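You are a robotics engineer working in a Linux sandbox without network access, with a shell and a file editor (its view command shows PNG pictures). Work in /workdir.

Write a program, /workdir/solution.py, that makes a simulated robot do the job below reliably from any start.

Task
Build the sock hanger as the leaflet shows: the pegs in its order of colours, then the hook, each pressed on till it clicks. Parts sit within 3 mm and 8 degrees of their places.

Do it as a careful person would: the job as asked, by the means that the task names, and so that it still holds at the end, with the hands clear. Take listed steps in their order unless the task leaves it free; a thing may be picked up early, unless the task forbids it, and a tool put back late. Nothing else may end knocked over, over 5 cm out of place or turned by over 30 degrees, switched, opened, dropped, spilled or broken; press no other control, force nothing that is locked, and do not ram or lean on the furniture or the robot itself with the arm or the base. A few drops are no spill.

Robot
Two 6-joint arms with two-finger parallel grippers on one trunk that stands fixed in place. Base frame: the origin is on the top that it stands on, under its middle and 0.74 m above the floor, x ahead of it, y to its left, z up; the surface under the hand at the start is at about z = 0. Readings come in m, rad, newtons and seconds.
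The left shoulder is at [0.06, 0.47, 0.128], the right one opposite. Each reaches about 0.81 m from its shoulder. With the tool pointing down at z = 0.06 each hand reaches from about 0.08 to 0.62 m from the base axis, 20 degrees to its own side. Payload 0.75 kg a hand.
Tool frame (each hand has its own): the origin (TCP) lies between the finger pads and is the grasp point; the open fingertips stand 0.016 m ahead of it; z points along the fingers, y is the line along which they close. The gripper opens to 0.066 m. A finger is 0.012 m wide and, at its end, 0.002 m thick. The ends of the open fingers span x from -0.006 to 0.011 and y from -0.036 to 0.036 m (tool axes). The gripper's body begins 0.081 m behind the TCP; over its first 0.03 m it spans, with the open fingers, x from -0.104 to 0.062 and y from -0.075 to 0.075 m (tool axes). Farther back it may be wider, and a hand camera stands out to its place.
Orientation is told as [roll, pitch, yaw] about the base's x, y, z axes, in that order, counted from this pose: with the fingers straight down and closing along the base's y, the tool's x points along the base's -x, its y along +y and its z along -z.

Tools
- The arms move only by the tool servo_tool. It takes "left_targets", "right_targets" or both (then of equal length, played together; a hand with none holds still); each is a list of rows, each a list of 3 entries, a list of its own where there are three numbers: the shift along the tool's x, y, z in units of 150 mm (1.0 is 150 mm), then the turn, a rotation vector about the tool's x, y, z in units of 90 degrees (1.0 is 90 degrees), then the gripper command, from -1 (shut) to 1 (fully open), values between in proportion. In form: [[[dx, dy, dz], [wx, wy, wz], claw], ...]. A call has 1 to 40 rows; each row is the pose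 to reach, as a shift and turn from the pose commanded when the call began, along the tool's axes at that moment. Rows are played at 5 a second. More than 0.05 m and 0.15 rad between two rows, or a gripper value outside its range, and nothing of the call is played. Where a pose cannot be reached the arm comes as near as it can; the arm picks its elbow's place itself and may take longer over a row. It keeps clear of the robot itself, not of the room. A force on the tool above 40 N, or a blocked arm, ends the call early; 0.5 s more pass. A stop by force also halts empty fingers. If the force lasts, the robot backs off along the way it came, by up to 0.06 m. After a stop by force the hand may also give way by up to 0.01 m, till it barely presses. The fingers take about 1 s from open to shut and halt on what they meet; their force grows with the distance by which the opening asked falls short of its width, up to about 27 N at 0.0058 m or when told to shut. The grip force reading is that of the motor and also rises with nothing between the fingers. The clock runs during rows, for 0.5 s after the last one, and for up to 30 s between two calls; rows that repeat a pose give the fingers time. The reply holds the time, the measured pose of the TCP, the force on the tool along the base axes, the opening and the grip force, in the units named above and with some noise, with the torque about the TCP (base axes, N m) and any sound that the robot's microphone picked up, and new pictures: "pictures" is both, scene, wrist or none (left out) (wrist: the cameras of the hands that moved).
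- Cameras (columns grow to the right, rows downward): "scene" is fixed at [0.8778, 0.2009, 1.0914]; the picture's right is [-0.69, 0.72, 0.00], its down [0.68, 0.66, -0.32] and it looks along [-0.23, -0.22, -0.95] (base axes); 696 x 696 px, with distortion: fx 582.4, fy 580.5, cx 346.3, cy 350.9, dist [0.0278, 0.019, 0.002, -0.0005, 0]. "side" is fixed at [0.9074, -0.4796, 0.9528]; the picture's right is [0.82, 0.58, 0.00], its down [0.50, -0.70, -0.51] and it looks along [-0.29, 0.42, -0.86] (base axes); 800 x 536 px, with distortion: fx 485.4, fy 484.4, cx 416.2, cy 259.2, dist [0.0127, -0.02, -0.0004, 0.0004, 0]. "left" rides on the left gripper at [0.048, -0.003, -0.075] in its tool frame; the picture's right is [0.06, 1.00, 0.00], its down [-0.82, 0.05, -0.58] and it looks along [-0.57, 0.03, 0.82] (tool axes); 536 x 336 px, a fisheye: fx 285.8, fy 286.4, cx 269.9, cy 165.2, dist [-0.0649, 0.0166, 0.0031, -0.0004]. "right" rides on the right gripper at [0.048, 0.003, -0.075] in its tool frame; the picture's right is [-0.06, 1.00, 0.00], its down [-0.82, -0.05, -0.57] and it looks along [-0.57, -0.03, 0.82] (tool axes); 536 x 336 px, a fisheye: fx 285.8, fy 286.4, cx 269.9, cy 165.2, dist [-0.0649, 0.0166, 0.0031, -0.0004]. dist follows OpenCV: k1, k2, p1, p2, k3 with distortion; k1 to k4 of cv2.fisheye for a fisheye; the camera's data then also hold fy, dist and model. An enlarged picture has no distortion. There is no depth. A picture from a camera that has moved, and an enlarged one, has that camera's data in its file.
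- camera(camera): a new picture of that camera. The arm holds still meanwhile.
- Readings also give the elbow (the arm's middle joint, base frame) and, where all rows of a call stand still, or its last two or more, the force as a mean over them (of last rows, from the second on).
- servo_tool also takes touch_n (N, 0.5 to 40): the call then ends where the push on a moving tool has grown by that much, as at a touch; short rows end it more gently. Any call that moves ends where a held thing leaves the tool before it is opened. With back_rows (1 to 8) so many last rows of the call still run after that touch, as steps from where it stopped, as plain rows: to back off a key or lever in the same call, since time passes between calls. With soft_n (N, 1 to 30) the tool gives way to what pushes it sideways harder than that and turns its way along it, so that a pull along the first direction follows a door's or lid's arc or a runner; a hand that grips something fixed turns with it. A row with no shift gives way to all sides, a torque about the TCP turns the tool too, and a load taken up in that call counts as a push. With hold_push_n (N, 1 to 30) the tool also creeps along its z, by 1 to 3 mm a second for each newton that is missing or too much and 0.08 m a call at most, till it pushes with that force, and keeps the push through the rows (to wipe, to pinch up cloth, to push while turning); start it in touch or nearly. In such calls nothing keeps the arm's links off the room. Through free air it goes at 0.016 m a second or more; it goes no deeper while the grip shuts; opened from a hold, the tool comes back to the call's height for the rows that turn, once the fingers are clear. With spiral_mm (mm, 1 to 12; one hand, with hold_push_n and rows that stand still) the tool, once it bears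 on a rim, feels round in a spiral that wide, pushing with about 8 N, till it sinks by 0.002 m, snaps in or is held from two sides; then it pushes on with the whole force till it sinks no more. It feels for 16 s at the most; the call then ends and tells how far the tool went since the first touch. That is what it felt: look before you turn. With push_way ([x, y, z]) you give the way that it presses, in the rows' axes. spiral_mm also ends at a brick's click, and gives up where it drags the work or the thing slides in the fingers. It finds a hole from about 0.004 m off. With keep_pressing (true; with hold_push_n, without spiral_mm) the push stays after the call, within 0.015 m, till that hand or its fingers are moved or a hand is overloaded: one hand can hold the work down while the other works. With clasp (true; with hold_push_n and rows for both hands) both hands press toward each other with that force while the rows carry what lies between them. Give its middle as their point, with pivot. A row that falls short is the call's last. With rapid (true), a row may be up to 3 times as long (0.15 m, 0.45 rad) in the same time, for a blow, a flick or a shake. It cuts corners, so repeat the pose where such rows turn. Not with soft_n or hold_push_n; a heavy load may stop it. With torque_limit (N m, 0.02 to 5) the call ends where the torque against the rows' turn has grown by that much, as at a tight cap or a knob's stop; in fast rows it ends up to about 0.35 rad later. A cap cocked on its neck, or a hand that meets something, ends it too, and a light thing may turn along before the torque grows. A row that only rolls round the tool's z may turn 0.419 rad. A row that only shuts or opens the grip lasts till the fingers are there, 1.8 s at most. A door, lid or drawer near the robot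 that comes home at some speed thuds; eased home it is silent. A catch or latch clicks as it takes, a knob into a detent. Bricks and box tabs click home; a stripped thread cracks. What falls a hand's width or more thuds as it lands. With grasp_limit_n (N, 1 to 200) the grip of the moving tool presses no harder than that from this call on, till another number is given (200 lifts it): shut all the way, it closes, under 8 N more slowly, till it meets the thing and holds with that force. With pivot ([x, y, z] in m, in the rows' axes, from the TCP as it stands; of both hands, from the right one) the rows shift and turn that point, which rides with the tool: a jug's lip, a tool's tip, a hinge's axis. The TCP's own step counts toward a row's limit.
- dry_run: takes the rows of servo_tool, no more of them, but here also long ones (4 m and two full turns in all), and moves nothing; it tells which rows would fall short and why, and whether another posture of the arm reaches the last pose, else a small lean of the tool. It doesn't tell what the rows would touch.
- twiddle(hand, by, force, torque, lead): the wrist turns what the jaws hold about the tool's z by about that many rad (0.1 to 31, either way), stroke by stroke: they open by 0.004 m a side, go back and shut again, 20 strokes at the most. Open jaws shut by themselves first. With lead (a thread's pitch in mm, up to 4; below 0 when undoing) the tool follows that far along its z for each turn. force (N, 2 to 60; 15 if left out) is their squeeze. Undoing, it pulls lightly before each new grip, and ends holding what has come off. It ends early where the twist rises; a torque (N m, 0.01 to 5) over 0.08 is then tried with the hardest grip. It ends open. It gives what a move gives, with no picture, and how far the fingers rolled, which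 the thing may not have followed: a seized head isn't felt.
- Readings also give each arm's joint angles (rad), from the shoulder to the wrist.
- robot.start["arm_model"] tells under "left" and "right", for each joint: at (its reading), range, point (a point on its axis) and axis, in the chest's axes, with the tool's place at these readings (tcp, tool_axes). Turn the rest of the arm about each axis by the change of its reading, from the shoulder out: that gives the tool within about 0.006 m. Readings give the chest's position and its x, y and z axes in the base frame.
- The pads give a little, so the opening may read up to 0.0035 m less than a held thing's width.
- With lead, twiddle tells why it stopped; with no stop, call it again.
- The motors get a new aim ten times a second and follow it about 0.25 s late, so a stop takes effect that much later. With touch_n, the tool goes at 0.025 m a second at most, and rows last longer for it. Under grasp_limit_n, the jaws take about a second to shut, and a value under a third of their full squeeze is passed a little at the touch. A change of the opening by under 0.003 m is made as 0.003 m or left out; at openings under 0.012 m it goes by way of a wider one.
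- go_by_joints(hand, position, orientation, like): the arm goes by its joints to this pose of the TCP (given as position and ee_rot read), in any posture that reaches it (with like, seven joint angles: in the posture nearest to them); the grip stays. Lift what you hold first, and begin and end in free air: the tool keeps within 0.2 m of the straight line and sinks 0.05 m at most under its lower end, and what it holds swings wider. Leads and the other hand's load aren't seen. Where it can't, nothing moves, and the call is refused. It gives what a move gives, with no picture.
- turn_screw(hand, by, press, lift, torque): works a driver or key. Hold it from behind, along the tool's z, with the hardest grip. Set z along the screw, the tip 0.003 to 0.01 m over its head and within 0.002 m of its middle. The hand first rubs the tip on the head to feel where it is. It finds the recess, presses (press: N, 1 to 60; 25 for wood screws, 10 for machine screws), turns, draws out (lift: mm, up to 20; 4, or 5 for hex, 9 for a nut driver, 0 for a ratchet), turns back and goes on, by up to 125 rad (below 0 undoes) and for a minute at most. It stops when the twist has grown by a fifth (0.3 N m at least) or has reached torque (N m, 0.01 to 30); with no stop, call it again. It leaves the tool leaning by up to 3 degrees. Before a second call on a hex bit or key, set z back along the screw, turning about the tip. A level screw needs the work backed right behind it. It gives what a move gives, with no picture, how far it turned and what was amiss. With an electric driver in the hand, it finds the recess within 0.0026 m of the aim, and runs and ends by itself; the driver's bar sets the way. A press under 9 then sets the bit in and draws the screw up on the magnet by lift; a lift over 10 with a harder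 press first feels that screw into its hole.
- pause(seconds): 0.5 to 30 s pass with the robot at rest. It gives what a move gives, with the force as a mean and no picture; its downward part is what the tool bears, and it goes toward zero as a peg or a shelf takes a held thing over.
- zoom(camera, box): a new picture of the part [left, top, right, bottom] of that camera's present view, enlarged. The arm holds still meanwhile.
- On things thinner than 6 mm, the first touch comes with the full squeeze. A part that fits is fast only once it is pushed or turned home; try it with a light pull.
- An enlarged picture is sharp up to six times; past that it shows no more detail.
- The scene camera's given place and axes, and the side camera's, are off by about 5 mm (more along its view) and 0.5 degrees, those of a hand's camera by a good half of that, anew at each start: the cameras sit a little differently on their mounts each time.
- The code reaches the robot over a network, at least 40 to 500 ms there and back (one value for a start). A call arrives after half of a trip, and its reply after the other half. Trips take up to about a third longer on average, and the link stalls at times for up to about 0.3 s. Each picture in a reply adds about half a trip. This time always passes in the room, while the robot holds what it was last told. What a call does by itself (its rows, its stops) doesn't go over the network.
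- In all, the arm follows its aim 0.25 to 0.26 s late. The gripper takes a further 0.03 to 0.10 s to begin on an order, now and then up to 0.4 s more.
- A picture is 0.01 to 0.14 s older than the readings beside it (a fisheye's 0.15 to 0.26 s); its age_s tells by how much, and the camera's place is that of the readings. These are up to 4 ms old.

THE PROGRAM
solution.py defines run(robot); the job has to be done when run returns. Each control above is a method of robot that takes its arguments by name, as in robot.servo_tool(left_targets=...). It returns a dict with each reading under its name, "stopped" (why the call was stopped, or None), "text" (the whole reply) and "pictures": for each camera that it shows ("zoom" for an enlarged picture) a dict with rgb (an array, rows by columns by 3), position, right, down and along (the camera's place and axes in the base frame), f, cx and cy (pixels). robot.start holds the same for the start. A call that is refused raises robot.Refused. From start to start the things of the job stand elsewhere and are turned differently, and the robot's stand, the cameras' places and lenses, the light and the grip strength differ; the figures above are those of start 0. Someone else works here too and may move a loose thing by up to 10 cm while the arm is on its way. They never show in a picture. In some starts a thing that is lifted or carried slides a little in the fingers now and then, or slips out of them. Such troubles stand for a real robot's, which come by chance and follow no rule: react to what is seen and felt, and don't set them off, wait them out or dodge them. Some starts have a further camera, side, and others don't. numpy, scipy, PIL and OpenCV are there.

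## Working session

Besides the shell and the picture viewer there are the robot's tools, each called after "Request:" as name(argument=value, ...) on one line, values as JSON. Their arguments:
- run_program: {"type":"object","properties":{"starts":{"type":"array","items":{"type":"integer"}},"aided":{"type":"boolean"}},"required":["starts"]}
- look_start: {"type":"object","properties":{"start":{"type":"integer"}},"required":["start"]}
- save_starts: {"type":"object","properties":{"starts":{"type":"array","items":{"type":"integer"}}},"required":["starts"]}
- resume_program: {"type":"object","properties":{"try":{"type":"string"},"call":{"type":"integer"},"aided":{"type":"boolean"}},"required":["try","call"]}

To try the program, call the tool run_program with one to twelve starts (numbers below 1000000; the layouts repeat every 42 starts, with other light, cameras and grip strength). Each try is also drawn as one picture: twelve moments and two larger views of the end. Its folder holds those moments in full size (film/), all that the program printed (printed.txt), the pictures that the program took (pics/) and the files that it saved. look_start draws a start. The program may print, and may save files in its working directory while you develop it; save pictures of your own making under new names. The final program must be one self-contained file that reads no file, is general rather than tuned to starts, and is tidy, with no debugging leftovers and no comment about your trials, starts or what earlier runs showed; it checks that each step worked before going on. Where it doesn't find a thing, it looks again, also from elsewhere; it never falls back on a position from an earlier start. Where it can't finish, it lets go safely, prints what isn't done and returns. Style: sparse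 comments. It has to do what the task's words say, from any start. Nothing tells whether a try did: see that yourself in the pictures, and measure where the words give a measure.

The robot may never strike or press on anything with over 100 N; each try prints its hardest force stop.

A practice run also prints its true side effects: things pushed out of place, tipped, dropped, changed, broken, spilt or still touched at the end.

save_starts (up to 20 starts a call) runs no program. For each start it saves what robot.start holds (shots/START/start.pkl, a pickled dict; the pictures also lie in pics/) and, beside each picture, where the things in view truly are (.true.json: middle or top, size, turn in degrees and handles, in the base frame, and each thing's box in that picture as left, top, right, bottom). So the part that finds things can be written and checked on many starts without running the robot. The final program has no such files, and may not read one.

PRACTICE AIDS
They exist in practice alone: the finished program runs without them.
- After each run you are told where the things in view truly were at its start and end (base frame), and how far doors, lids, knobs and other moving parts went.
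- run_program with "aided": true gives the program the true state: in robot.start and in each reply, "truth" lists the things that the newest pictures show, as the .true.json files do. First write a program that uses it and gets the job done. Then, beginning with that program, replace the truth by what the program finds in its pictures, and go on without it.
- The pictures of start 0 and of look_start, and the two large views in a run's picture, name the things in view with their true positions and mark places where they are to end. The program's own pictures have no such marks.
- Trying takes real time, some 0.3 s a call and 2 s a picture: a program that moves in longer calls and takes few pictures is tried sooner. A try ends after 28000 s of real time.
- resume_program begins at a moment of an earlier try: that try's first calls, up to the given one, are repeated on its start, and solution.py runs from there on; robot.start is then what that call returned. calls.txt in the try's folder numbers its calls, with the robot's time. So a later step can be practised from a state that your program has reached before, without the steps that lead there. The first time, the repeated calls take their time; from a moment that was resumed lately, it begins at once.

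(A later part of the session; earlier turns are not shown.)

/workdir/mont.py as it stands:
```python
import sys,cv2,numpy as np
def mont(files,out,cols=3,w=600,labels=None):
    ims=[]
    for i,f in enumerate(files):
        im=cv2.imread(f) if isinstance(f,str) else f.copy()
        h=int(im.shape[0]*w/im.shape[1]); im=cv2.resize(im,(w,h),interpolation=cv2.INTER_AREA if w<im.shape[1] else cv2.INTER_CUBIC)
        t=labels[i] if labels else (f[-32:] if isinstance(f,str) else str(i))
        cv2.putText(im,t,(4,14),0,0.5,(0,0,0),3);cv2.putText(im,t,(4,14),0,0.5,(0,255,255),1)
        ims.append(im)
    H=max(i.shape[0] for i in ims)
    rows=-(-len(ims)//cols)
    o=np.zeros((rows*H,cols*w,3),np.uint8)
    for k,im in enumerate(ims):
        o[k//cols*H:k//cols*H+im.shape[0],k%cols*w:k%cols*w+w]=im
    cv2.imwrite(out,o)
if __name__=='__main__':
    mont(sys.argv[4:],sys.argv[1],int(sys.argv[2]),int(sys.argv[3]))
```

```bash
cd /workdir && cat src/c_shapes.py src/d_arm.py
```

```text
# ---------------------------------------------------------------- the things (mm)
# A part's origin is under the middle of its socket, the frame's under its middle stud.
# Their x points the way that the mounted pegs hang.

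HUES = {"red": 0, "orange": 30, "yellow": 53, "green": 132, "teal": 180, "blue": 221, "purple": 267}
PLATE, STUD_TOP = 4.1, 16.5
STUD_HEIGHT = (STUD_TOP - PLATE) * MM
TRAY_FLOOR = 4 * MM
STUDS = [(0, 50 * k) for k in range(-3, 4)] + [(-62, 0)]
SEATS = [pose(np.array([x, y, PLATE]) * MM) for x, y in STUDS]
PAD = np.array([3.3, 0, 12]) * MM


def rectangle(x0, x1, y0, y1):
    return np.array([(x0, y0), (x1, y0), (x1, y1), (x0, y1)])


def layer(outline, z):
    return [(x, y, z) for x, y in outline]


def prism(outline, low, high, **kind):
    return Solid(layer(outline, low), layer(outline, high), **kind)


def socket_walls(length, width, hole_length, hole_width):
    a, b, c, d = length / 2, width / 2, hole_length / 2, hole_width / 2
    return [rectangle(-a, -c, -b, b), rectangle(c, a, -b, b), rectangle(-c, c, -b, -d), rectangle(-c, c, d, b)]


def peg_solids(x=0, y=0, z=0, level=1.0, weight=1.0):
    jaw = np.array([(10.4, 4.6), (10.4, 8.35), (34, 8.35), (52, 7.15), (64, 3.5), (64, 0), (34, 0)])
    head = [prism(wall + (x, y), z, z + 13, level=level, weight=weight)
            for wall in socket_walls(20.9, 16.9, 12.7, 8.7)]
    return head + [prism(jaw * (1, side) + (x, y), z + 0.2, z + 11.7, level=level, weight=0.6 * weight)
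                   for side in (-1, 1)]


def hook_solids():
    solids = [prism(wall, 0, 13) for wall in socket_walls(22.9, 22.9, 12.7, 12.7)]
    bend = [(-50.2 + 24 * np.cos(a), 24 * np.sin(a)) for a in np.linspace(50, 290, 11) * DEG]
    spine = np.array([(-11.4, 0), (-20.3, 0), *bend])
    ways = np.diff(spine, axis=0)
    ways /= norm(ways, axis=1, keepdims=True)
    mitres = np.vstack([ways[:1], ways]) + np.vstack([ways, ways[-1:]])
    mitres = 2 * mitres[:, ::-1] * (1, -1) / (mitres ** 2).sum(1, keepdims=True)
    rings = [[(*(point + 4.3 * np.cos(a) * mitre), 4.6 + 4.3 * np.sin(a)) for a in np.arange(22.5, 360, 45) * DEG]
             for point, mitre in zip(spine, mitres)]
    return solids + [Solid(a, b, weight=0.5) for a, b in zip(rings, rings[1:])]


def frame_solids(pegs=0):
    """The frame with its first so many pegs on."""
    strut = np.array([(-67.5, 17), (-57.7, 17), (-23, 132), (-23, 164)])
    bars = [(rectangle(-17, 12.6, -167.7, 167.7), PLATE), (rectangle(-23.75, -16.15, -167.7, 167.7), 10.5),
            (rectangle(-79.6, -20, -17.7, 17.7), PLATE), (strut, 8.8), (strut * (1, -1), 8.8)]
    solids = [prism(outline, 0.5, top, weight=0.4) for outline, top in bars]
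    for k, (x, y) in enumerate(STUDS):
        if k < pegs:
            solids += peg_solids(x, y, PLATE, level=0.2, weight=0.5)
            continue
        half = 3.9 if k < len(HUES) else 5.9
        foot, top = (rectangle(c - 5.9, 5.9 - c, c - half, half - c) + (x, y) for c in (0, 1.15))
        solids += [prism(foot, PLATE, 15, level=0.2), Solid(layer(foot, 15), layer(top, STUD_TOP), level=0.2)]
    return solids


def leaflet_face(across, up):
    """Points of the printed side; across runs from -1 to 1 as it is read, up from 0 to 1."""
    across, up = np.meshgrid(across, up)
    return np.stack([96.5 - 150 * up, 210 * across, 4 + 260 * up], -1) * MM


def leaflet_shape():
    face = leaflet_face([-1, 1], [0, 1]).reshape(4, 3)[[0, 1, 3, 2]] / MM
    return Shape([Solid(face, face - (1, 0, 0))], 4)


def fingers(opening, length=30):
    tip = np.array(layer(rectangle(-1.9, 8.5, 0.4, 1.4), 16))
    taper = (np.array(layer(rectangle(-10.4, 14.7, 2.3, 13.8), -14)) - tip) / 30
    solids = [Solid(*[(end + (0, opening / MM / 2, 0)) * (1, side, 1) for end in (tip, tip + length * taper)])
              for side in (-1, 1)]
    for solid in solids:
        del solid.edges[4:8]
    return Shape(solids, 0.5)


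def whiteness(view):
    grey = view.rgb.min(2)
    return 1.5 * grey / np.percentile(grey, 98)


def darkness(view):
    return -np.log(view.rgb.max(2) + 15)


def hue_and_saturation(rgb):
    return cv2.split(cv2.cvtColor(np.float32(rgb) + 10, cv2.COLOR_RGB2HSV))[:2]


def colour_cue(hue):
    def cue(view):
        hues, saturation = hue_and_saturation(blur(view.rgb, 0.6))
        return np.maximum(saturation - 0.15, 0) / 0.4 * np.exp(-(wrap((hues - hue) * DEG) / (20 * DEG)) ** 2)
    return cue


class Part:
    def __init__(self, name):
        self.colour, self.is_hook = name, name == "hook"
        self.name = name if self.is_hook else f"{name} peg"
        self.shape = Shape(hook_solids() if self.is_hook else peg_solids(), 0.5, glossy=self.is_hook)
        self.cue = darkness if self.is_hook else colour_cue(HUES[name])
        self.width = (22.8 if self.is_hook else 16.8) * MM

    def grip(self, lean, facing=0):
        """The tool's pose in the part's axes, with the fingers leaning away from the hand's camera."""
        height = (4.5 if self.is_hook else 3.2) + 4 * np.cos(lean) + 5.5 * abs(np.sin(lean))
        return flat_pose(0, 0, height * MM, facing) @ pose(turn=(0, np.pi - lean, 0)) @ pose(-PAD)


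# ---------------------------------------------------------------- the arms

WIDE_OPEN = 0.066


class Arm:
    """An arm whose joints sag and stick, steered by its readings and its hand camera."""

    PLAY = np.array([0.004, 0.012, 0.005, 0.0015, 0.003, 0.005])
    STIFFNESS = np.array([100.0, 250.0, 250.0, 80.0, 80.0, 30.0])

    def __init__(self, robot, side):
        self.robot, self.side = robot, side
        self.sign = 1 if side == "left" else -1
        self.chain = Chain(robot.start, side)
        self.reply, self.sounds = robot.start, ""
        self.mount = inv(self.read) @ View(robot.start["pictures"][side]).T
        self.shift, self.twist = np.eye(4), np.eye(4)
        self.aim, self.slack = self.angles, np.zeros(6)
        self.opening = self.reading("gripper_width")

    def call(self, control, **arguments):
        reply = getattr(self.robot, control)(**arguments)
        self.sounds += str(reply.get("heard") or "")
        return reply

    def reading(self, name):
        return np.array(self.reply[f"{self.side}_{name}"])

    @property
    def angles(self):
        return self.reading("joint angles")[self.chain.used]

    @property
    def read(self):
        T = pose(self.reading("position"))
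        T[:3, :3] = Rotation.from_euler("xyz", self.reading("ee_rot")).as_matrix() @ FINGERS_DOWN
        return T

    @property
    def T(self):
        """Where the tool is, with what the camera has shown of the readings' error."""
        return self.shift @ self.read @ self.twist

    def correct(self, seen, actual):
        T, read = actual @ inv(seen) @ self.T, self.read
        self.shift, self.twist = pose(T[:3, 3] - read[:3, 3]), pose(turn=turn_of(inv(read) @ T))

    def look(self):
        pictures = [self.call("camera", camera=self.side)["pictures"][self.side],
                    self.call("zoom", camera=self.side, box=[150, 10, 390, 240])["pictures"]["zoom"]]
        return [View(picture, self.T @ self.mount) for picture in pictures]

    def cover(self):
        return fingers(self.reading("gripper_width"), 60), self.T

    def calibrate(self):
        """Finds how the camera sits on the hand from the open fingers in its picture."""
        shape = fingers(self.reading("gripper_width"))
        fit = Fit(shape, self.T, self.look(), darkness, (3, 3, 3, 0.3, 0.3, 0.3))
        if fit.search(9 * MM, 0, MM).refine((3, 2, 1)).quality < 0.6:
            return False
        self.mount = inv(fit.T) @ self.T @ self.mount
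        return True

    def anchor(self):
        """Orders the present pose anew by its joints, so that the aim is known."""
        read = self.read
        orientation = Rotation.from_matrix(read[:3, :3] @ FINGERS_DOWN).as_euler("xyz")
        self.reply = self.call("go_by_joints", hand=self.side, position=read[:3, 3].tolist(),
                               orientation=orientation.tolist(), like=self.reading("joint angles").tolist())
        self.aim, self.slack = self.chain.solve(read, self.angles), np.zeros(6)

    def play(self, aims, rest=2):
        claw = float(np.clip(2 * self.opening / WIDE_OPEN - 1, -1, 1))
        aims = [*aims, *[aims[-1]] * rest]
        while aims:
            origin, rows = inv(self.chain.forward(self.aim)[0]), []
            for aim in aims[:40]:
                step = origin @ self.chain.forward(aim)[0]
                rows.append([(step[:3, 3] / 0.15).tolist(), (turn_of(step) / (90 * DEG)).tolist(), claw])
                self.slack = np.clip(self.slack + aim - self.aim, -self.PLAY, self.PLAY)
                self.aim = aim
            aims = aims[40:]
            self.reply = self.call("servo_tool", **{f"{self.side}_targets": rows})
            if self.reply["stopped"]:
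                self.aim = self.aim_for(self.T, self.angles)
                raise Trouble(f"the {self.side} arm was stopped: {self.reply['stopped']}")

    def set_fingers(self, opening):
        self.opening = opening
        self.play([self.aim])

    def ramp(self, aim, pace=10 * MM, start=None):
        start = self.aim if start is None else start
        move = inv(self.chain.forward(start)[0]) @ self.chain.forward(aim)[0]
        count = int(max(norm(move[:3, 3]) / pace, norm(turn_of(move)) / 0.1)) + 1
        return list(np.linspace(start, aim, count + 1)[1:])

    def aim_for(self, goal, near):
        read = inv(self.shift) @ goal @ inv(self.twist)
        wrist = self.chain.span(read)
        read[:3, 3] -= wrist * max(0, 1 - 0.603 / norm(wrist))
        return self.chain.solve(read, near) - [0, 0.04 * norm(wrist[:2]), 0.009, 0, 0, 0]

    def path(self, start, goal, pace, bow=(0, 0, 0)):
        """Poses along a line that bows out by so much; the hand rolls the way that its joint allows."""
        swing = sum(self.chain.headings(goal)) - sum(self.chain.headings(start))
        unswung = swung(goal, -swing)
        turn = abs(swing) + norm(turn_of(inv(start) @ unswung))
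        count = int(max((norm(goal[:3, 3] - start[:3, 3]) + norm(bow)) / pace, turn / 0.09)) + 1
        return [pose(np.multiply(bow, np.sin(np.pi * share))) @ swung(between(start, unswung, share), share * swing)
                for share in np.linspace(0, 1, count + 1)[1:]]

    def travel(self, goal, obstacle=None, pace=30 * MM):
        """Moves along the straightest line that keeps clear of the obstacle."""
        path = self.path(self.T, goal, pace)
        if obstacle is not None:
            bows = sorted(itertools.product((0, 0.04, 0.08, -0.04), (0,), (0, 0.04, 0.08)), key=norm)
            path = max((self.path(self.T, goal, pace, bow) for bow in bows),
                       key=lambda poses: round(min(0.04, *(self.chain.margin(T, obstacle) for T in poses)), 3))
        aims = [self.aim]
        for T in path:
            aims += self.ramp(self.aim_for(T, aims[-1]), 40 * MM, aims[-1])
        self.play(aims[1:])

    def rise(self, height):
        self.travel(raised(self.T, height), pace=15 * MM)

    def park(self, obstacle=None, far=False):
        goal = pose((0.25, 0.7 * self.sign, 0.2) if far else (0.37, 0.6 * self.sign, 0.16), (0, np.pi, 0))
        if norm(goal[:3, 3] - self.T[:3, 3]) > 0.06:
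            self.opening = WIDE_OPEN
            self.travel(goal, obstacle, 38 * MM)
            self.anchor()

    def nudge(self, goal):
        """A short, exact move. The sticky big joints stay put where the wrist can make up for them."""
        T = self.T
        pad = apply(T, PAD)
        jacobian = self.chain.forward(self.angles)[1]
        jacobian[:3] += np.cross(jacobian[3:].T, pad - T[:3, 3]).T
        tolerance = np.array([0.2 * MM, 0.2 * MM, 0.4 * MM, 0.8 * DEG, 0.8 * DEG, 0.5 * DEG])
        error = np.r_[apply(goal, PAD) - pad, turn_of(goal @ inv(T))] / tolerance
        jacobian /= tolerance[:, None]
        options = []
        for free in itertools.product((0, 1), (0, 1)):
            active = jacobian * [*free, 1, 1, 1, 1]
            step = np.linalg.solve(active.T @ active + np.eye(6) / 0.06 ** 2, active.T @ error)
            reversals = np.sum(step[:2] * self.slack[:2] < 0)
            options.append((norm(active @ step - error) ** 2 + 0.15 * sum(free) + 0.6 * reversals, step))
        step = min(options, key=lambda option: option[0])[1]
        take_up = (np.sign(step) * self.PLAY - self.slack) * np.minimum(1, abs(step) / 0.001)
        self.play(self.ramp(self.aim + take_up + step, 6 * MM, self.aim + take_up))

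    def bear_down(self, force):
        """Adds a force straight down by aiming each joint as far beyond as it yields."""
        lever = self.chain.forward(self.angles)[1][2]
        self.play(self.ramp(self.aim - force * lever / self.STIFFNESS, 3 * MM))

    def ease(self):
        """Takes the push off the tool where it is."""
        self.play(self.ramp(self.aim_for(raised(self.T, -MM), self.aim), 5 * MM))
```

```bash
cd /workdir && cat src/e_survey.py src/f_plan.py
```

```text
# ---------------------------------------------------------------- the table, seen by a fixed camera

CELL = 2 * MM
GRID = np.stack(np.meshgrid(np.arange(0.1, 0.8, CELL), np.arange(-0.66, 0.66, CELL), 10 * MM), -1)[:, :, 0]


def cells(points):
    return (points[..., :2] - GRID[0, 0, :2]) / CELL


def stamp(size, outlines):
    mask = np.zeros(size, np.uint8)
    for outline in outlines:
        cv2.fillConvexPoly(mask, cv2.convexHull(np.int32(outline * 16)), 1, shift=4)
    return mask


def grown(mask, radius):
    return cv2.dilate(mask, cv2.getStructuringElement(cv2.MORPH_ELLIPSE, (2 * radius + 1,) * 2))


class Survey:
    def __init__(self, robot, camera):
        self.robot, self.camera, self.too_high = robot, camera, 0.0
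        self.view = self.close_up(np.array([(x, y, z) for x, z in ((0, 0.3), (0.75, 0)) for y in (-0.6, 0.6)]))
        self.leaflet = self.find_leaflet()
        self.too_high = self.leaflet[2, 3]
        self.leaflet, self.view.T = raised(self.leaflet, -self.too_high), raised(self.view.T, -self.too_high)
        self.pixels = self.view.project(GRID)
        self.bare = self.bare_table()
        face = leaflet_face(np.linspace(-1, 1, 22), np.linspace(0, 1, 16))
        self.obstacle = apply(self.leaflet, face.reshape(-1, 3))
        printed = grown(stamp(self.view.rgb.shape[:2], [self.view.project(self.obstacle)]), 2)
        self.table = stamp(self.bare.shape, [cv2.findNonZero(self.bare)]) > sample(printed, self.pixels)

    def close_up(self, points):
        whole = View(self.robot.start["pictures"][self.camera])
        pixels = whole.project(points)
        middle = np.clip((pixels.min(0) + pixels.max(0)) / 2, 0, whole.size)
        half = np.maximum(np.ptp(pixels, axis=0) / 2 + 14, 48)
        box = np.clip([middle - half, middle + half], 0, whole.size).astype(int)
        view = View(self.robot.zoom(camera=self.camera, box=box.ravel().tolist())["pictures"]["zoom"])
        view.T = raised(view.T, -self.too_high)
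        return view

    def bare_table(self):
        red, green, blue = cv2.split(np.log(blur(sample(self.view.rgb, self.pixels), 1) + 8))
        tint = np.dstack([(green - (red + blue) / 2) / 0.05, (red - blue) / 0.16, green / 0.9])
        shown = self.view.shows(self.pixels)
        usual = np.median(tint[shown & (norm(GRID - (0.48, 0, 0), axis=2) < 0.2)], 0)
        alike = np.uint8(shown & (norm(tint - usual, axis=2) < 1.1))
        _, labels, stats, _ = cv2.connectedComponentsWithStats(cv2.medianBlur(alike, 5))
        return np.uint8(labels == 1 + stats[1:, cv2.CC_STAT_AREA].argmax())

    def room(self, *ignored):
        """How far each cell is from the nearest thing outside the ignored outlines."""
        free = self.bare | grown(stamp(self.bare.shape, map(cells, ignored)), 4)
        return cv2.distanceTransform(cv2.medianBlur(free, 7), cv2.DIST_L2, 5) * CELL

    def matches(self, shape, image, count):
        """The poses at which the shape, seen from above, stands out most in the image."""
        plan = sample(image, self.pixels)
        corners = [solid.corners - shape.middle for solid in shape.solids]
        radius = int(norm(np.vstack(corners)[:, :2], axis=1).max() / CELL) + 6
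        yaws = np.linspace(-np.pi, np.pi, int(1.3 * radius), endpoint=False)
        scores = []
        for yaw in yaws:
            outlines = [apply(flat_pose(0, 0, 0, yaw), points)[:, :2] / CELL + radius for points in corners]
            inside = stamp((2 * radius + 1,) * 2, outlines)
            around = grown(inside, 4) - grown(inside, 1)
            scores.append(cv2.filter2D(plan, -1, np.float32(inside / inside.sum() - around / around.sum())))
        best, found = np.max(scores, 0) * self.table, []
        for _ in range(count):
            cell = np.unravel_index(best.argmax(), best.shape)
            middle = flat_pose(*GRID[cell][:2], 0, yaws[np.argmax([score[cell] for score in scores])])
            found.append(middle @ pose(-shape.middle))
            self.score = getattr(self, "score", []) + [best.max()]
            best *= 1 - grown(stamp(best.shape, [cells(apply(middle, 1.4 * np.vstack(corners)))]), 1)
        return found

    def confirm(self, name, shape, cue, guesses, turns=(0,)):
        for guess in guesses:
            views = [self.close_up(apply(guess, shape.corners))]
            fits = [Fit(shape, guess @ flat_pose(*shape.middle, turn) @ pose(-shape.middle), views, cue,
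                        (8, 8, 0.1, 0.1, 0.1, 8), pivot=shape.middle).search(8 * MM, 8 * DEG, MM).refine((2, 1))
                    for turn in turns]
            best = max(fits, key=lambda fit: fit.quality)
            self.qs = [fit.quality for fit in fits]
            if best.quality > 0.4:
                return best.T
        raise Trouble(f"the {self.camera} camera does not show the {name}")

    def find_leaflet(self):
        shape, spread = leaflet_shape(), (99, 99, 8, 0.3, 0.3, 30)
        rough = Fit(shape, pose((0.2, 0, 0)), [self.view], whiteness, spread).search(0.18, 30 * DEG, 15 * MM)
        page = self.close_up(apply(rough.refine((25, 15)).T, shape.corners))
        fit = Fit(shape, rough.T, [page], whiteness, spread).refine((12, 6, 3))
        self.lq = fit.quality
        if fit.quality < 0.3:
            raise Trouble(f"the {self.camera} camera does not show the leaflet")
        return fit.T

    def read_order(self):
        """The pegs' colours from left to right in the leaflet's view from above."""
        panel = apply(self.leaflet, leaflet_face(np.linspace(0.24, 0.99, 320), np.linspace(0.02, 0.25, 140)))
        page = self.close_up(panel.reshape(-1, 3))
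        rgb = sample(page.rgb, page.project(panel))
        rgb *= 220 / np.percentile(rgb, 70, (0, 1))
        vivid = np.maximum(hue_and_saturation(rgb)[1] - 0.2, 0)
        profile = blur(vivid, 3).sum(0)
        columns = find_peaks(profile, distance=20, prominence=0.1 * profile.max())[0][-len(HUES):]
        if len(columns) < len(HUES):
            raise Trouble(f"the {self.camera} camera does not show the order of colours")
        colours = blur(rgb * vivid[..., None], 3).sum(0)[columns] / profile[columns, None]
        hues = hue_and_saturation(colours[:, None])[0]
        return [list(HUES)[k] for k in linear_sum_assignment(wrap((hues - list(HUES.values())) * DEG) ** 2)[1]]

    def find_frame(self, shape):
        return self.confirm("frame", shape, whiteness, self.matches(shape, whiteness(self.view), 2))

    def find_part(self, part):
        guesses = self.matches(part.shape, part.cue(self.view), 5)
        if part.is_hook:
            return self.confirm(part.name, part.shape, part.cue, guesses)
        jaws = np.array([(x, y, 11) for x in range(22, 33) for y in (-5, 5)]) * MM
        colours = sample(self.view.rgb, self.view.project(np.array([apply(T, jaws) for T in guesses])))
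        hues, saturations = hue_and_saturation([np.median(colours, 1)])
        off = abs(wrap((hues[0] - HUES[part.colour]) * DEG)) + (saturations[0] < 0.2)
        self.dbg = off / DEG
        guesses = [guesses[k] for k in np.argsort(off + np.arange(5) * 3 * DEG) if off[k] < 14 * DEG]
        return self.confirm(part.name, part.shape, part.cue, guesses, (0, np.pi))


# ---------------------------------------------------------------- planning

AMPLE = 25 * MM
MOUNT_LEANS = np.arange(-5, 36, 5) * DEG
CARRY_LEANS = np.arange(-30, 31, 10) * DEG


class Planner:
    """Chooses arms, grips and places that keep the arms within reach and off the leaflet."""

    def __init__(self, arms, survey):
        self.arms, self.survey = arms, survey

    def margin(self, arm, *tools):
        return min(AMPLE, *(arm.chain.margin(tool, self.survey.obstacle) for tool in tools))

    def grips(self, part, leans, *places, facings=(0,)):
        """(score, arm, grip) for each way of holding the part at all these places, the best first."""
        ways = []
        for arm, lean, facing in itertools.product(self.arms, leans, facings):
            grip = part.grip(lean, facing)
            awkward = 2 * MM * abs(lean - 10 * DEG) + 2 * MM * facing
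            ways.append((self.margin(arm, *(place @ grip for place in places)) - awkward, arm, grip))
        return sorted(ways, key=lambda way: -way[0])

    @staticmethod
    def space(room, points):
        return sample(room, cells(points)[None]).min()

    def frame_place(self, shape, frame, home, part, place, seat):
        """Where the frame had best lie while this part is put on."""
        room = self.survey.room(apply(frame, shape.corners))
        best = (-np.inf, frame)
        steps = np.r_[-0.04:0.041:0.01, -0.12, -0.09, -0.06, 0.06, 0.09, 0.12].round(3)
        for shift in sorted(itertools.product(steps, steps, (0,)), key=norm):
            there = pose(shift) @ frame
            cost = 4 * MM * any(shift) + 0.04 * norm(shift) + 0.4 * max(0, norm(there[:2, 3] - home[:2, 3]) - 0.038)
            if AMPLE - cost < best[0] or any(shift) and self.space(room, apply(there, shape.points[::8])) < 6 * MM:
                continue
            score = max(self.grips(part, MOUNT_LEANS, there @ seat, place)[0][0],
                        self.grips(part, MOUNT_LEANS, there @ seat)[0][0] - 5 * MM) - cost
            best = max(best, (score, there), key=lambda option: option[0])
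        return best[1]

    def bare_spots(self, part, place):
        """(space, pose) for the ways of laying the part between the arms, the roomiest first."""
        room = self.survey.room(apply(place, part.shape.corners))
        spots = []
        for x, y in itertools.product(np.arange(0.28, 0.63, 0.0125), np.arange(-0.2, 0.21, 0.02)):
            for_fingers = self.space(room, np.array([(x, y)])) - 15 * MM
            for yaw in np.arange(-180, 180, 20) * DEG if for_fingers > 0 else []:
                spot = flat_pose(x, y, 0, yaw)
                space = min(for_fingers, self.space(room, apply(spot, part.shape.corners)), 35 * MM)
                spots.append((space - 2 * MM * abs(yaw), spot))
        return sorted(spots, key=lambda option: -option[0])

    def best_grip(self, ways, spot, floor, ceiling):
        best = (floor, None, None)
        for score, arm, grip in ways:
            if min(score, ceiling) > best[0]:
                score = min(score, ceiling, self.margin(arm, spot @ grip))
                best = max(best, (score, arm, grip), key=lambda way: way[0])
        return best

    def errand(self, part, place, seat):
        """The arm and grip for the part, and the spot to lay it on if it cannot go straight to its seat."""
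        score, arm, grip = self.grips(part, MOUNT_LEANS, seat, place)[0]
        plan = (arm, grip, None) if score > 0 else None
        takers = self.grips(part, MOUNT_LEANS, seat)
        if score < min(takers[0][0] - 5 * MM, 15 * MM):
            givers = self.grips(part, CARRY_LEANS, place, facings=(0, np.pi))
            floor = max(0, score + 4 * MM)
            for space, spot in self.bare_spots(part, place):
                floor, arm, grip = self.best_grip(givers, spot, floor, self.best_grip(takers, spot, floor, space)[0])
                plan = (arm, grip, spot) if arm else plan
            score = floor if plan and plan[2] is not None else score
        self.dbg = score
        if plan is None:
            raise Trouble(f"the {part.name} or its stud is out of reach")
        return plan

    def handle(self, parts, frame, there):
        """The mounted peg by which the frame is slid, with the arm and grip."""
        ways = [(score - MM * abs(k - 3), k, arm, grip) for k, part in enumerate(parts)
                for score, arm, grip in self.grips(part, MOUNT_LEANS, frame @ SEATS[k], there @ SEATS[k])[:1]]
        score, *way = max(ways, key=lambda way: way[0])
        if score < 0:
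            raise Trouble("the frame is out of reach")
        return way
```

```bash
cd /workdir && cat src/g_job.py exp/tail.py devlib.py dev.py py; ls runs
```

```text
# ---------------------------------------------------------------- handling

HOVER = 40 * MM


class Errand:
    """One arm's dealings with one part, from reaching for it until the hand is clear again."""

    def __init__(self, arm, part, survey, frame_shape, frame):
        self.arm, self.part, self.obstacle = arm, part, survey.obstacle
        self.frame_shape, self.frame = frame_shape, frame
        self.held = None
        self.origin = None

    def __enter__(self):
        return self

    def __exit__(self, *_):
        if self.origin is not None and self.gripping():
            self.arm.rise(max(0, HOVER - self.part_pose[2, 3]))
            self.lay(self.origin)
        self.arm.set_fingers(max(self.arm.opening, self.part.width + 13 * MM))
        self.arm.rise(HOVER)
        self.arm.park(self.obstacle)

    @property
    def part_pose(self):
        return self.arm.T @ self.held

    def gripping(self):
        return self.arm.opening == 0 and self.arm.reading("gripper_width") > 8 * MM

    def sight_loose(self, place, reach):
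        arm, part = self.arm, self.part
        fit = Fit(part.shape, place, arm.look(), part.cue, (12, 12, 6, 3, 3, 4), [arm.cover()])
        if reach:
            fit.search(reach, 10 * DEG, 1.2 * MM if part.is_hook else 2.5 * MM)
        if fit.refine((3, 1.5, 1)).quality < 0.4:
            raise Trouble(f"the {part.name} is not where it was seen")
        arm.correct(fit.T, place)

    def sight_held(self, views, reaches=(1.5, 1)):
        arm, part = self.arm, self.part
        if not self.gripping():
            raise Trouble(f"the {part.name} has left the fingers")
        best = None
        for slid, pitched in itertools.product((0, -3, 3, -6, 6), (0, -10, 10)):
            guess = arm.T @ pose((0, 0, slid * MM)) @ self.held @ pose(turn=(0, pitched * DEG, 0))
            fit = Fit(part.shape, guess, views, part.cue, (3, 3, 3, 3, 6, 3), [arm.cover()]).refine(reaches)
            best = fit if best is None or fit.quality > best.quality else best
            if best.quality > 0.6:
                break
        if best.quality < 0.4:
            raise Trouble(f"the {part.name} sits badly in the fingers")
        self.held = inv(arm.T) @ best.T

    def frame_fit(self, views, guess):
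        covers = [self.arm.cover(), (self.part.shape, self.part_pose)]
        pivot = (inv(guess) @ self.part_pose)[:3, 3] * (1, 1, 0)
        return Fit(self.frame_shape, guess, views, whiteness, (12, 12, 6, 3, 3, 4), covers, pivot)

    def sight_frame(self, afresh=False):
        views = self.arm.look()
        self.sight_held(views)
        fit = self.frame_fit(views, self.frame)
        if afresh:
            fit.search(24 * MM, 7.5 * DEG, 3 * MM).refine((7, 4))
        fit.refine()
        rivals = [self.frame_fit(views, fit.T @ pose((0, studs * 50 * MM, 0))).refine((1,)).quality
                  for studs in ((-2, -1, 1, 2) if afresh else ())]
        if fit.quality < max([0.35, *rivals]):
            raise Trouble("the frame is not where it was seen")
        self.arm.correct(fit.T, self.frame)

    def take(self, place, grip):
        arm, goal = self.arm, place @ grip
        arm.travel(goal @ pose((0, 0, -0.06)), self.obstacle)
        self.sight_loose(place, 30 * MM)
        arm.opening = self.part.width + 15 * MM
        for _ in range(12):
            x, y, z = apply(inv(place), apply(arm.T, PAD)) - apply(grip, PAD)
            if abs(x) < 2 * MM and abs(y) < 2.5 * MM and abs(z) < 1.3 * MM:
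                break
            height = 22 if z > 35 * MM or abs(y) > 4 * MM else 5 if z > 10 * MM else 0
            arm.nudge(raised(goal, height * MM))
            self.sight_loose(place, 0)
        else:
            raise Trouble(f"the fingers did not get round the {self.part.name}")
        self.held = pose((0, y * grip[1, 1], 0)) @ inv(arm.T) @ place
        arm.set_fingers(0)
        if abs(arm.reading("gripper_width") - self.part.width + MM) > 3 * MM:
            raise Trouble(f"the fingers did not shut on the {self.part.name}")

    def pick_up(self, place, grip):
        self.take(place, grip)
        self.origin = place
        self.arm.rise(HOVER)
        self.sight_held(self.arm.look(), (3, 1.5, 1))

    def bring(self, place):
        self.arm.travel(raised(place, HOVER) @ inv(self.held), self.obstacle, 25 * MM)

    def lay(self, spot):
        self.bring(spot)
        with contextlib.suppress(Trouble):
            self.sight_frame(afresh=True)
        for height in np.r_[20, 10:-16:-4] * MM:
            self.arm.nudge(raised(spot, height) @ inv(self.held))
            if self.arm.reading("force")[2] > 3.5 and self.part_pose[2, 3] > spot[2, 3] + height + 2 * MM:
                break
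        self.origin = None
        self.arm.ease()

    def slide(self, place):
        self.arm.travel(raised(place, 3 * MM) @ inv(self.held), pace=6 * MM)
        for height in (2 * MM, -MM):
            self.arm.nudge(raised(place, height) @ inv(self.held))

    def thread(self, seat):
        """Brings the socket over its stud and lowers it until the stud is inside."""
        self.bring(seat)
        self.sight_frame(afresh=True)
        for _ in range(30):
            x, y, z = (inv(seat) @ self.part_pose)[:3, 3]
            off = max(abs(x), abs(y))
            if z < STUD_HEIGHT - 3 * MM and off < 2 * MM:
                self.origin = None
                return
            if off > 3 * MM or z > 30 * MM:
                height = STUD_HEIGHT + 9 * MM
            elif off > 0.9 * MM or z > STUD_HEIGHT + 6 * MM:
                height = STUD_HEIGHT + 3 * MM
            else:
                height = z - 7 * MM
            self.arm.nudge(raised(seat, height) @ inv(self.held))
            self.sight_frame()
        raise Trouble(f"the {self.part.name} did not go over its stud")

    def press(self, seat):
        """Presses harder and harder until the part clicks."""
        arm = self.arm
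        for _ in range(14):
            force = norm(arm.reading("force"))
            if "snap" in arm.sounds or force > 34:
                break
            arm.bear_down(5 if force < 22 else 2.5)
        arm.ease()


# ---------------------------------------------------------------- the job

class Job:
    def __init__(self, robot):
        self.robot = robot
        self.arms = [Arm(robot, side) for side in ("right", "left")]
        self.cameras = [camera for camera in ("scene", "side") if camera in robot.start["pictures"]]
        self.parts, self.done = [], 0
        self.home = self.expected = None

    def look(self, find):
        """Looks with each fixed camera in turn, then again with the arms farther aside."""
        for far, camera in itertools.product((False, True), self.cameras):
            for arm in self.arms:
                arm.park(far=far)
            try:
                return find(Survey(self.robot, camera))
            except Trouble as trouble:
                last = trouble
        raise last

    def prepare(self):
        for arm in self.arms:
            arm.anchor()
            arm.park()
            if not arm.calibrate():
                arm.travel(pose((0.45, 0.35 * arm.sign, 0.1), (0, np.pi, 0)))
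                if not arm.calibrate():
                    raise Trouble(f"the {arm.side} camera does not show its fingers")
        self.parts = [Part(name) for name in [*self.look(Survey.read_order), "hook"]]

    def advance(self):
        """Looks at the table afresh and does the next errand for the part that is due."""
        part, shape = self.parts[self.done], Shape(frame_solids(self.done))
        survey, frame, place = self.look(lambda seen: (seen, seen.find_frame(shape), seen.find_part(part)))
        if self.expected is None or norm(frame[:2, 3] - self.expected[:2, 3]) > 0.025:
            self.home = frame
        self.expected = frame
        planner, seat = Planner(self.arms, survey), frame @ SEATS[self.done]
        on_stud = norm(place[:2, 3] - seat[:2, 3]) < 8 * MM
        there = frame if on_stud or not self.done else planner.frame_place(shape, frame, self.home, part, place, SEATS[self.done])
        if not np.allclose(there, frame):
            k, arm, grip = planner.handle(self.parts[:self.done], frame, there)
            with Errand(arm, self.parts[k], survey, shape, frame) as errand:
                errand.take(frame @ SEATS[k], grip)
                errand.slide(there @ SEATS[k])
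                self.expected = there
            return
        arm, grip, spot = planner.errand(part, place, seat)
        with Errand(arm, part, survey, shape, frame) as errand:
            arm.sounds = ""
            if spot is not None:
                errand.pick_up(place, grip)
                errand.lay(spot)
                return
            if on_stud:
                errand.take(raised(seat, 4 * MM), grip)
            else:
                errand.pick_up(place, grip)
                errand.thread(seat)
            errand.press(seat)
            if "snap" not in arm.sounds:
                raise Trouble(f"the {part.name} did not click")
            self.done += 1

    def run(self):
        self.prepare()
        while self.done < len(self.parts):
            due = self.done
            for _ in range(12):
                try:
                    self.advance()
                except (Trouble, self.robot.Refused) as trouble:
                    print(f"Trying again: {trouble}.")
                if self.done > due:
                    break
            else:
                print("Not done:", [part.name for part in self.parts[self.done:]])
                return


def run(robot):
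    Job(robot).run()

# ---- dev logging
import pickle,time,traceback,sys
np.set_printoptions(linewidth=200,formatter={'float':lambda x:'%5.1f'%x})
_L=open('log.txt','w');_P=[];_F=[];_Q=[]
def _six(T): return np.r_[T[:3,3]/MM,turn_of(T)/DEG]
def _say(*a): print(*a,file=_L,flush=True)
def _wrap(cls,name,after=None,before=None):
    f=getattr(cls,name)
    def g(self,*a,**k):
        b=before(self,*a,**k) if before else None
        try:r=f(self,*a,**k)
        except Trouble as e:
            if not hasattr(e,'said'):e.said=1;_say('TROUBLE in',name,e,'q',_q())
            raise
        if after:after(self,r,b,*a,**k)
        return r
    setattr(cls,name,g)
def _q():
    s=' '.join('%.2f'%q for q in _Q);_Q.clear();return s
def _st(arm): return 't%.0f F%s w%.1f %s'%(arm.reply['time_s'],arm.reading('force'),arm.reading('gripper_width')*1000,arm.sounds)
def _xy(T): return '(%.0f %.0f %.0f)'%(T[0,3]*1e3,T[1,3]*1e3,yaw_of(T)/DEG)
_wrap(Fit,'refine',lambda s,r,b,*a,**k:_Q.append(s.quality))
def _call(s,r,b,c,**k):
    for l in r.get('text','').split('\n'):
        if any(w in l for w in('leant','hardest','short','heard','reach','touch','slid','slip')):_say('  TEXT',c,l)
_wrap(Arm,'call',_call)
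_wrap(Arm,'correct',before=lambda s,seen,act:setattr(s,'_c',_six(inv(s.T)@act@inv(seen)@s.T)))
_wrap(Arm,'play',lambda s,r,b,*a,**k:_P.append(dict(b,aim=s.aim,q=s.angles,slack=s.slack,F=s.reading('force'),M=s.reading('wrist_torque'),T=s.T,t=s.reply['time_s'])),
      lambda s,aims,*a,**k:dict(side=s.side,by=sys._getframe(2).f_code.co_name,aim0=s.aim,q0=s.angles,slack0=s.slack,F0=s.reading('force'),M0=s.reading('wrist_torque'),T0=s.T,n=len(aims),goal=sys._getframe(2).f_locals.get('goal'),step=sys._getframe(2).f_locals.get('step'),phase=getattr(s,'_ph',''),rel=getattr(s,'_rel',None)))
_wrap(Arm,'calibrate',lambda s,r,b:_say('calib',s.side,r,_q()))
_wrap(Arm,'bear_down',lambda s,r,b,f:_say('   bear',f,'dz%.1f'%((s.T[2,3]-b)*1e3),_st(s)),lambda s,f:s.T[2,3])
_wrap(Arm,'ease',lambda s,r,b:_say('   ease',(s.T[:3,3]-b)*1e3,_st(s)),lambda s:s.T[:3,3])
_wrap(Survey,'find_frame',lambda s,r,b,*a:_say('survey',s.camera,'leaflet',_xy(s.leaflet),'frame',_xy(r),_q()))
_wrap(Survey,'find_part',lambda s,r,b,p:_say('   part',p.name,_xy(r),_q()))
_wrap(Survey,'find_leaflet');_wrap(Survey,'read_order',lambda s,r,b:_say(r))
def _pl(s,r,b,p,*a):
    _say('PLAN',p.name,r[0].side,'lean %.0f'%(np.arcsin(r[1][0,2])/DEG),'mount' if r[2] is None else 'relay '+_xy(r[2]));print(p.name[:2]+r[0].side[0].upper()+('' if r[2] is None else '>'),end=' ')
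_wrap(Planner,'errand',_pl)
_wrap(Planner,'handle',lambda s,r,b,p,f,t:(_say('PLAN slide',_xy(f),_xy(t),'by',r[0],r[1].side),print('slide',end=' ')))
def _sl(s,r,b,place,*a):
    s.arm._rel=(apply(inv(place),apply(s.arm.T,PAD))-apply(s._g,PAD))*1e3;_say('   loose',s.arm._rel,'corr',s.arm._c,_q(),_st(s.arm))
_wrap(Errand,'sight_loose',_sl)
def _sf(s,r,b,*a,**k):
    s.arm._rel=_six(inv(s._t)@s.part_pose);_say('   frame',s.arm._rel,'corr',s.arm._c[:3],'held',_six(s._g@s.held)[[0,2,4]],_q(),_st(s.arm))
_wrap(Errand,'sight_frame',_sf)
def _ph(n):
    def f(s,place=None,*a):
        s.arm._ph=n;s._t=place;_say(' ',n,_q())
        if n=='take':s._g=a[0]
    return f
for _n in('take','lay','slide','thread','press'):_wrap(Errand,_n,(lambda s,r,b,p,*a:_say('   end',_six(inv(p)@s.part_pose),_st(s.arm))) if _n in('lay','slide','press') else None,_ph(_n))
_wrap(Errand,'pick_up');_wrap(Job,'advance')
_run=run
def run(robot):
    t=time.time()
    try:_run(robot)
    finally:
        pickle.dump(_P,open('plays.pkl','wb'));print('\nreal %.0f s'%(time.time()-t))
import glob,pickle,time,os
from dev import load,truth,mont
PIX=0.0
for f in sorted(glob.glob('src/*.py')): exec(compile(open(f).read(),f,'exec'))
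np.set_printoptions(precision=2,suppress=True,linewidth=200)
def rd(r,h):
    T=np.eye(4);T[:3,3]=r[h+'_position'];T[:3,:3]=Rotation.from_euler('xyz',r[h+'_ee_rot']).as_matrix()@FINGERS_DOWN;return T
def six(T): return np.r_[T[:3,3]/MM,Rotation.from_matrix(T[:3,:3]).as_euler('xyz',degrees=True)]
def draw(view,items,k=2,covers=()):
    im=cv2.resize(view.rgb[:,:,::-1].astype(np.uint8),None,fx=k,fy=k,interpolation=cv2.INTER_CUBIC)
    for shape,T in items:
        o=Outline(shape,T,view,covers,3000)
        for p,s in zip(o.pixels,o.step):
            q=np.round((p+.5)*k-.5).astype(int);cv2.circle(im,(int(q[0]),int(q[1])),1 if k>2 else 0,(255,0,255) if abs(s)>.5 else (255,255,0),-1)
    return im
import json,cv2,numpy as np,glob,pickle
from mont import mont
def load(f):
    f=f.replace('.png','').replace('.json','')
    c=json.load(open(f+'.json'))
    for k in('position','right','down','along','dist'):
        if k in c:c[k]=np.array(c[k])
    c['rgb']=cv2.imread(f+'.png')[:,:,::-1].copy()
    return c
def truth(s):
    T={}
    for f in glob.glob(f'shots/{s}/pics/*.true.json'):
        for t in json.load(open(f))['things']: T[t['name'].replace('sock ','').replace('hanger ','').replace(' peg','')]=t
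    return T
def proj(c,P):
    d=P-c['position']; R=np.array([c['right'],c['down'],c['along']])
    q=d@R.T; x,y=q[...,0]/q[...,2],q[...,1]/q[...,2]
    return np.stack([c['cx']+c['f']*x,c['cy']+c.get('fy',c['f'])*y],-1)
def grid(c,o,yaw,z,xr,yr,res,step=0.005):
    xs=np.arange(xr[0],xr[1],res);ys=np.arange(yr[1],yr[0],-res)
    X,Y=np.meshgrid(xs,ys);a=np.radians(yaw)
    P=np.stack([o[0]+X*np.cos(a)-Y*np.sin(a),o[1]+X*np.sin(a)+Y*np.cos(a),0*X+z],-1)
    u=proj(c,P).astype(np.float32)
    im=cv2.remap(c['rgb'][:,:,::-1],u[...,0],u[...,1],cv2.INTER_CUBIC).copy()
    ov=im.copy()
    for x in np.arange(np.ceil(xr[0]/step)*step,xr[1],step):
        i=int(round((x-xr[0])/res));cv2.line(ov,(i,0),(i,len(ys)),(255,255,0),1)
    for y in np.arange(np.ceil(yr[0]/step)*step,yr[1],step):
        i=int(round((yr[1]-y)/res));cv2.line(ov,(0,i),(len(xs),i),(255,255,0),1)
    im=cv2.addWeighted(im,0.75,ov,0.25,0)
    for x in np.arange(np.ceil(xr[0]/step/2)*step*2,xr[1],step*2):cv2.putText(im,'%d'%round(x*1000),(int((x-xr[0])/res),12),0,0.4,(0,0,0),1)
    for y in np.arange(np.ceil(yr[0]/step/2)*step*2,yr[1],step*2):cv2.putText(im,'%d'%round(y*1000),(0,int((yr[1]-y)/res)),0,0.4,(0,0,0),1)
    return im
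#!/bin/sh
PYTHONPATH=$PYTHONPATH:/workdir:/workdir/exp exec python3 "$@"
004_start0
005_start0
006_start0
007_start10
007_start39
008_start10
009_start11
009_start13
009_start2
009_start34
009_start8
010_start10
```

```bash
cd /workdir && wc runs/010_start10/log.txt && ls runs/010_start10 | head && ls runs/010_start10/pics | wc -l && du -sh runs/010_start10 && df -h . | tail -1 && grep -n -E "PLAN|TROUBLE|survey" runs/010_start10/log.txt | cut -c1-150 | head -70
```

```text
  394  5583 30394 runs/010_start10/log.txt
calls.txt
film
film.png
log.txt
pics
plays.pkl
printed.txt
solution.py
982
167M	runs/010_start10
/dev/vda        252G  2.1G   80G   3% /
4:survey scene leaflet (205 27 -12) frame (492 -10 -1) 0.94 0.91 0.94 0.91 0.79
6:PLAN red peg right lean 10 mount
13:TROUBLE in sight_frame the frame is not where it was seen q 0.77 0.67 0.67 0.45 0.53 0.63 0.69
18:survey scene leaflet (205 27 -12) frame (492 -10 -1) 0.94 0.91 0.79
20:PLAN red peg right lean 10 mount
27:TROUBLE in sight_frame the frame is not where it was seen q 0.77 0.67 0.67 0.45 0.54 0.64 0.70
32:survey scene leaflet (205 27 -12) frame (492 -10 -1) 0.94 0.91 0.79
34:PLAN red peg right lean 10 mount
41:TROUBLE in sight_frame the frame is not where it was seen q 0.76 0.68 0.68 0.46 0.54 0.65 0.70
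43:TROUBLE in sight_frame the frame is not where it was seen q 0.77 0.50 0.50 0.23 0.35 0.44 0.54
46:survey scene leaflet (205 27 -12) frame (492 -10 -1) 0.94 0.91 0.79
48:PLAN red peg right lean 10 mount
56:TROUBLE in sight_frame the frame is not where it was seen q 0.77 0.28 0.28 0.20 0.23 0.32 0.39
58:TROUBLE in sight_frame the frame is not where it was seen q 0.78 0.35 0.50 0.32 0.47 0.69 0.53
61:survey scene leaflet (205 27 -12) frame (492 -10 -1) 0.94 0.91 0.79
63:PLAN red peg right lean 10 mount
71:TROUBLE in sight_frame the frame is not where it was seen q 0.77 0.28 0.28 0.20 0.23 0.32 0.38
76:survey scene leaflet (205 27 -12) frame (492 -10 -1) 0.94 0.91 0.79
78:PLAN red peg right lean 10 mount
85:TROUBLE in sight_frame the frame is not where it was seen q 0.77 0.66 0.66 0.45 0.52 0.64 0.69
87:TROUBLE in sight_frame the frame is not where it was seen q 0.78 0.23 0.23 0.17 0.27 0.43 0.51
90:survey scene leaflet (205 27 -12) frame (492 -10 -1) 0.94 0.91 0.79
92:PLAN red peg right lean 10 mount
99:TROUBLE in sight_frame the frame is not where it was seen q 0.78 0.67 0.67 0.44 0.53 0.65 0.71
101:TROUBLE in sight_frame the frame is not where it was seen q 0.78 0.27 0.28 0.16 0.26 0.39 0.49
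104:survey scene leaflet (205 27 -12) frame (492 -10 -1) 0.94 0.91 0.79
106:PLAN red peg right lean 10 mount
126:survey scene leaflet (205 27 -12) frame (492 -9 -1) 0.94 0.91 0.78
128:PLAN orange peg left lean 0 relay (393 80 80)
138:survey scene leaflet (205 27 -12) frame (492 -9 -1) 0.94 0.91 0.78
140:PLAN orange peg right lean 20 mount
172:survey scene leaflet (205 27 -12) frame (492 -9 -1) 0.94 0.91 0.78
174:PLAN yellow peg right lean 10 mount
179:TROUBLE in sight_loose the yellow peg is not where it was seen q 0.38
180:survey scene leaflet (205 27 -12) frame (492 -9 -1) 0.94 0.91 0.78
182:PLAN yellow peg right lean 10 mount
203:survey scene leaflet (205 27 -12) frame (492 -9 -1) 0.94 0.91 0.77
205:PLAN green peg right lean 25 mount
230:survey scene leaflet (205 27 -12) frame (490 -11 -1) 0.94 0.91 0.75
232:PLAN slide (490 -11 -1) (470 -21 -1) by 3 right
239:survey scene leaflet (205 27 -12) frame (470 -20 -1) 0.94 0.91 0.76
241:PLAN teal peg left lean 0 relay (393 100 80)
251:survey scene leaflet (205 27 -12) frame (470 -20 -1) 0.94 0.91 0.76
253:PLAN teal peg right lean 35 mount
272:survey scene leaflet (205 27 -12) frame (469 -18 -1) 0.94 0.91 0.75
274:PLAN blue peg right lean 30 relay (393 120 80)
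285:survey scene leaflet (205 27 -12) frame (469 -18 -1) 0.94 0.91 0.75
287:PLAN slide (469 -18 -1) (469 2 -1) by 3 right
295:survey scene leaflet (205 27 -12) frame (470 -3 -0) 0.94 0.91 0.77
297:PLAN blue peg left lean 10 mount
319:survey scene leaflet (205 27 -12) frame (466 0 0) 0.94 0.91 0.74
321:PLAN purple peg left lean 10 mount
343:survey scene leaflet (205 27 -12) frame (465 4 1) 0.94 0.91 0.74
345:PLAN hook left lean 10 relay (368 100 80)
355:survey scene leaflet (205 27 -12) frame (465 4 1) 0.94 0.91 0.74
357:PLAN hook left lean 10 relay (368 100 80)
367:survey scene leaflet (205 27 -12) frame (465 4 1) 0.94 0.91 0.74
369:PLAN hook right lean 20 mount
```

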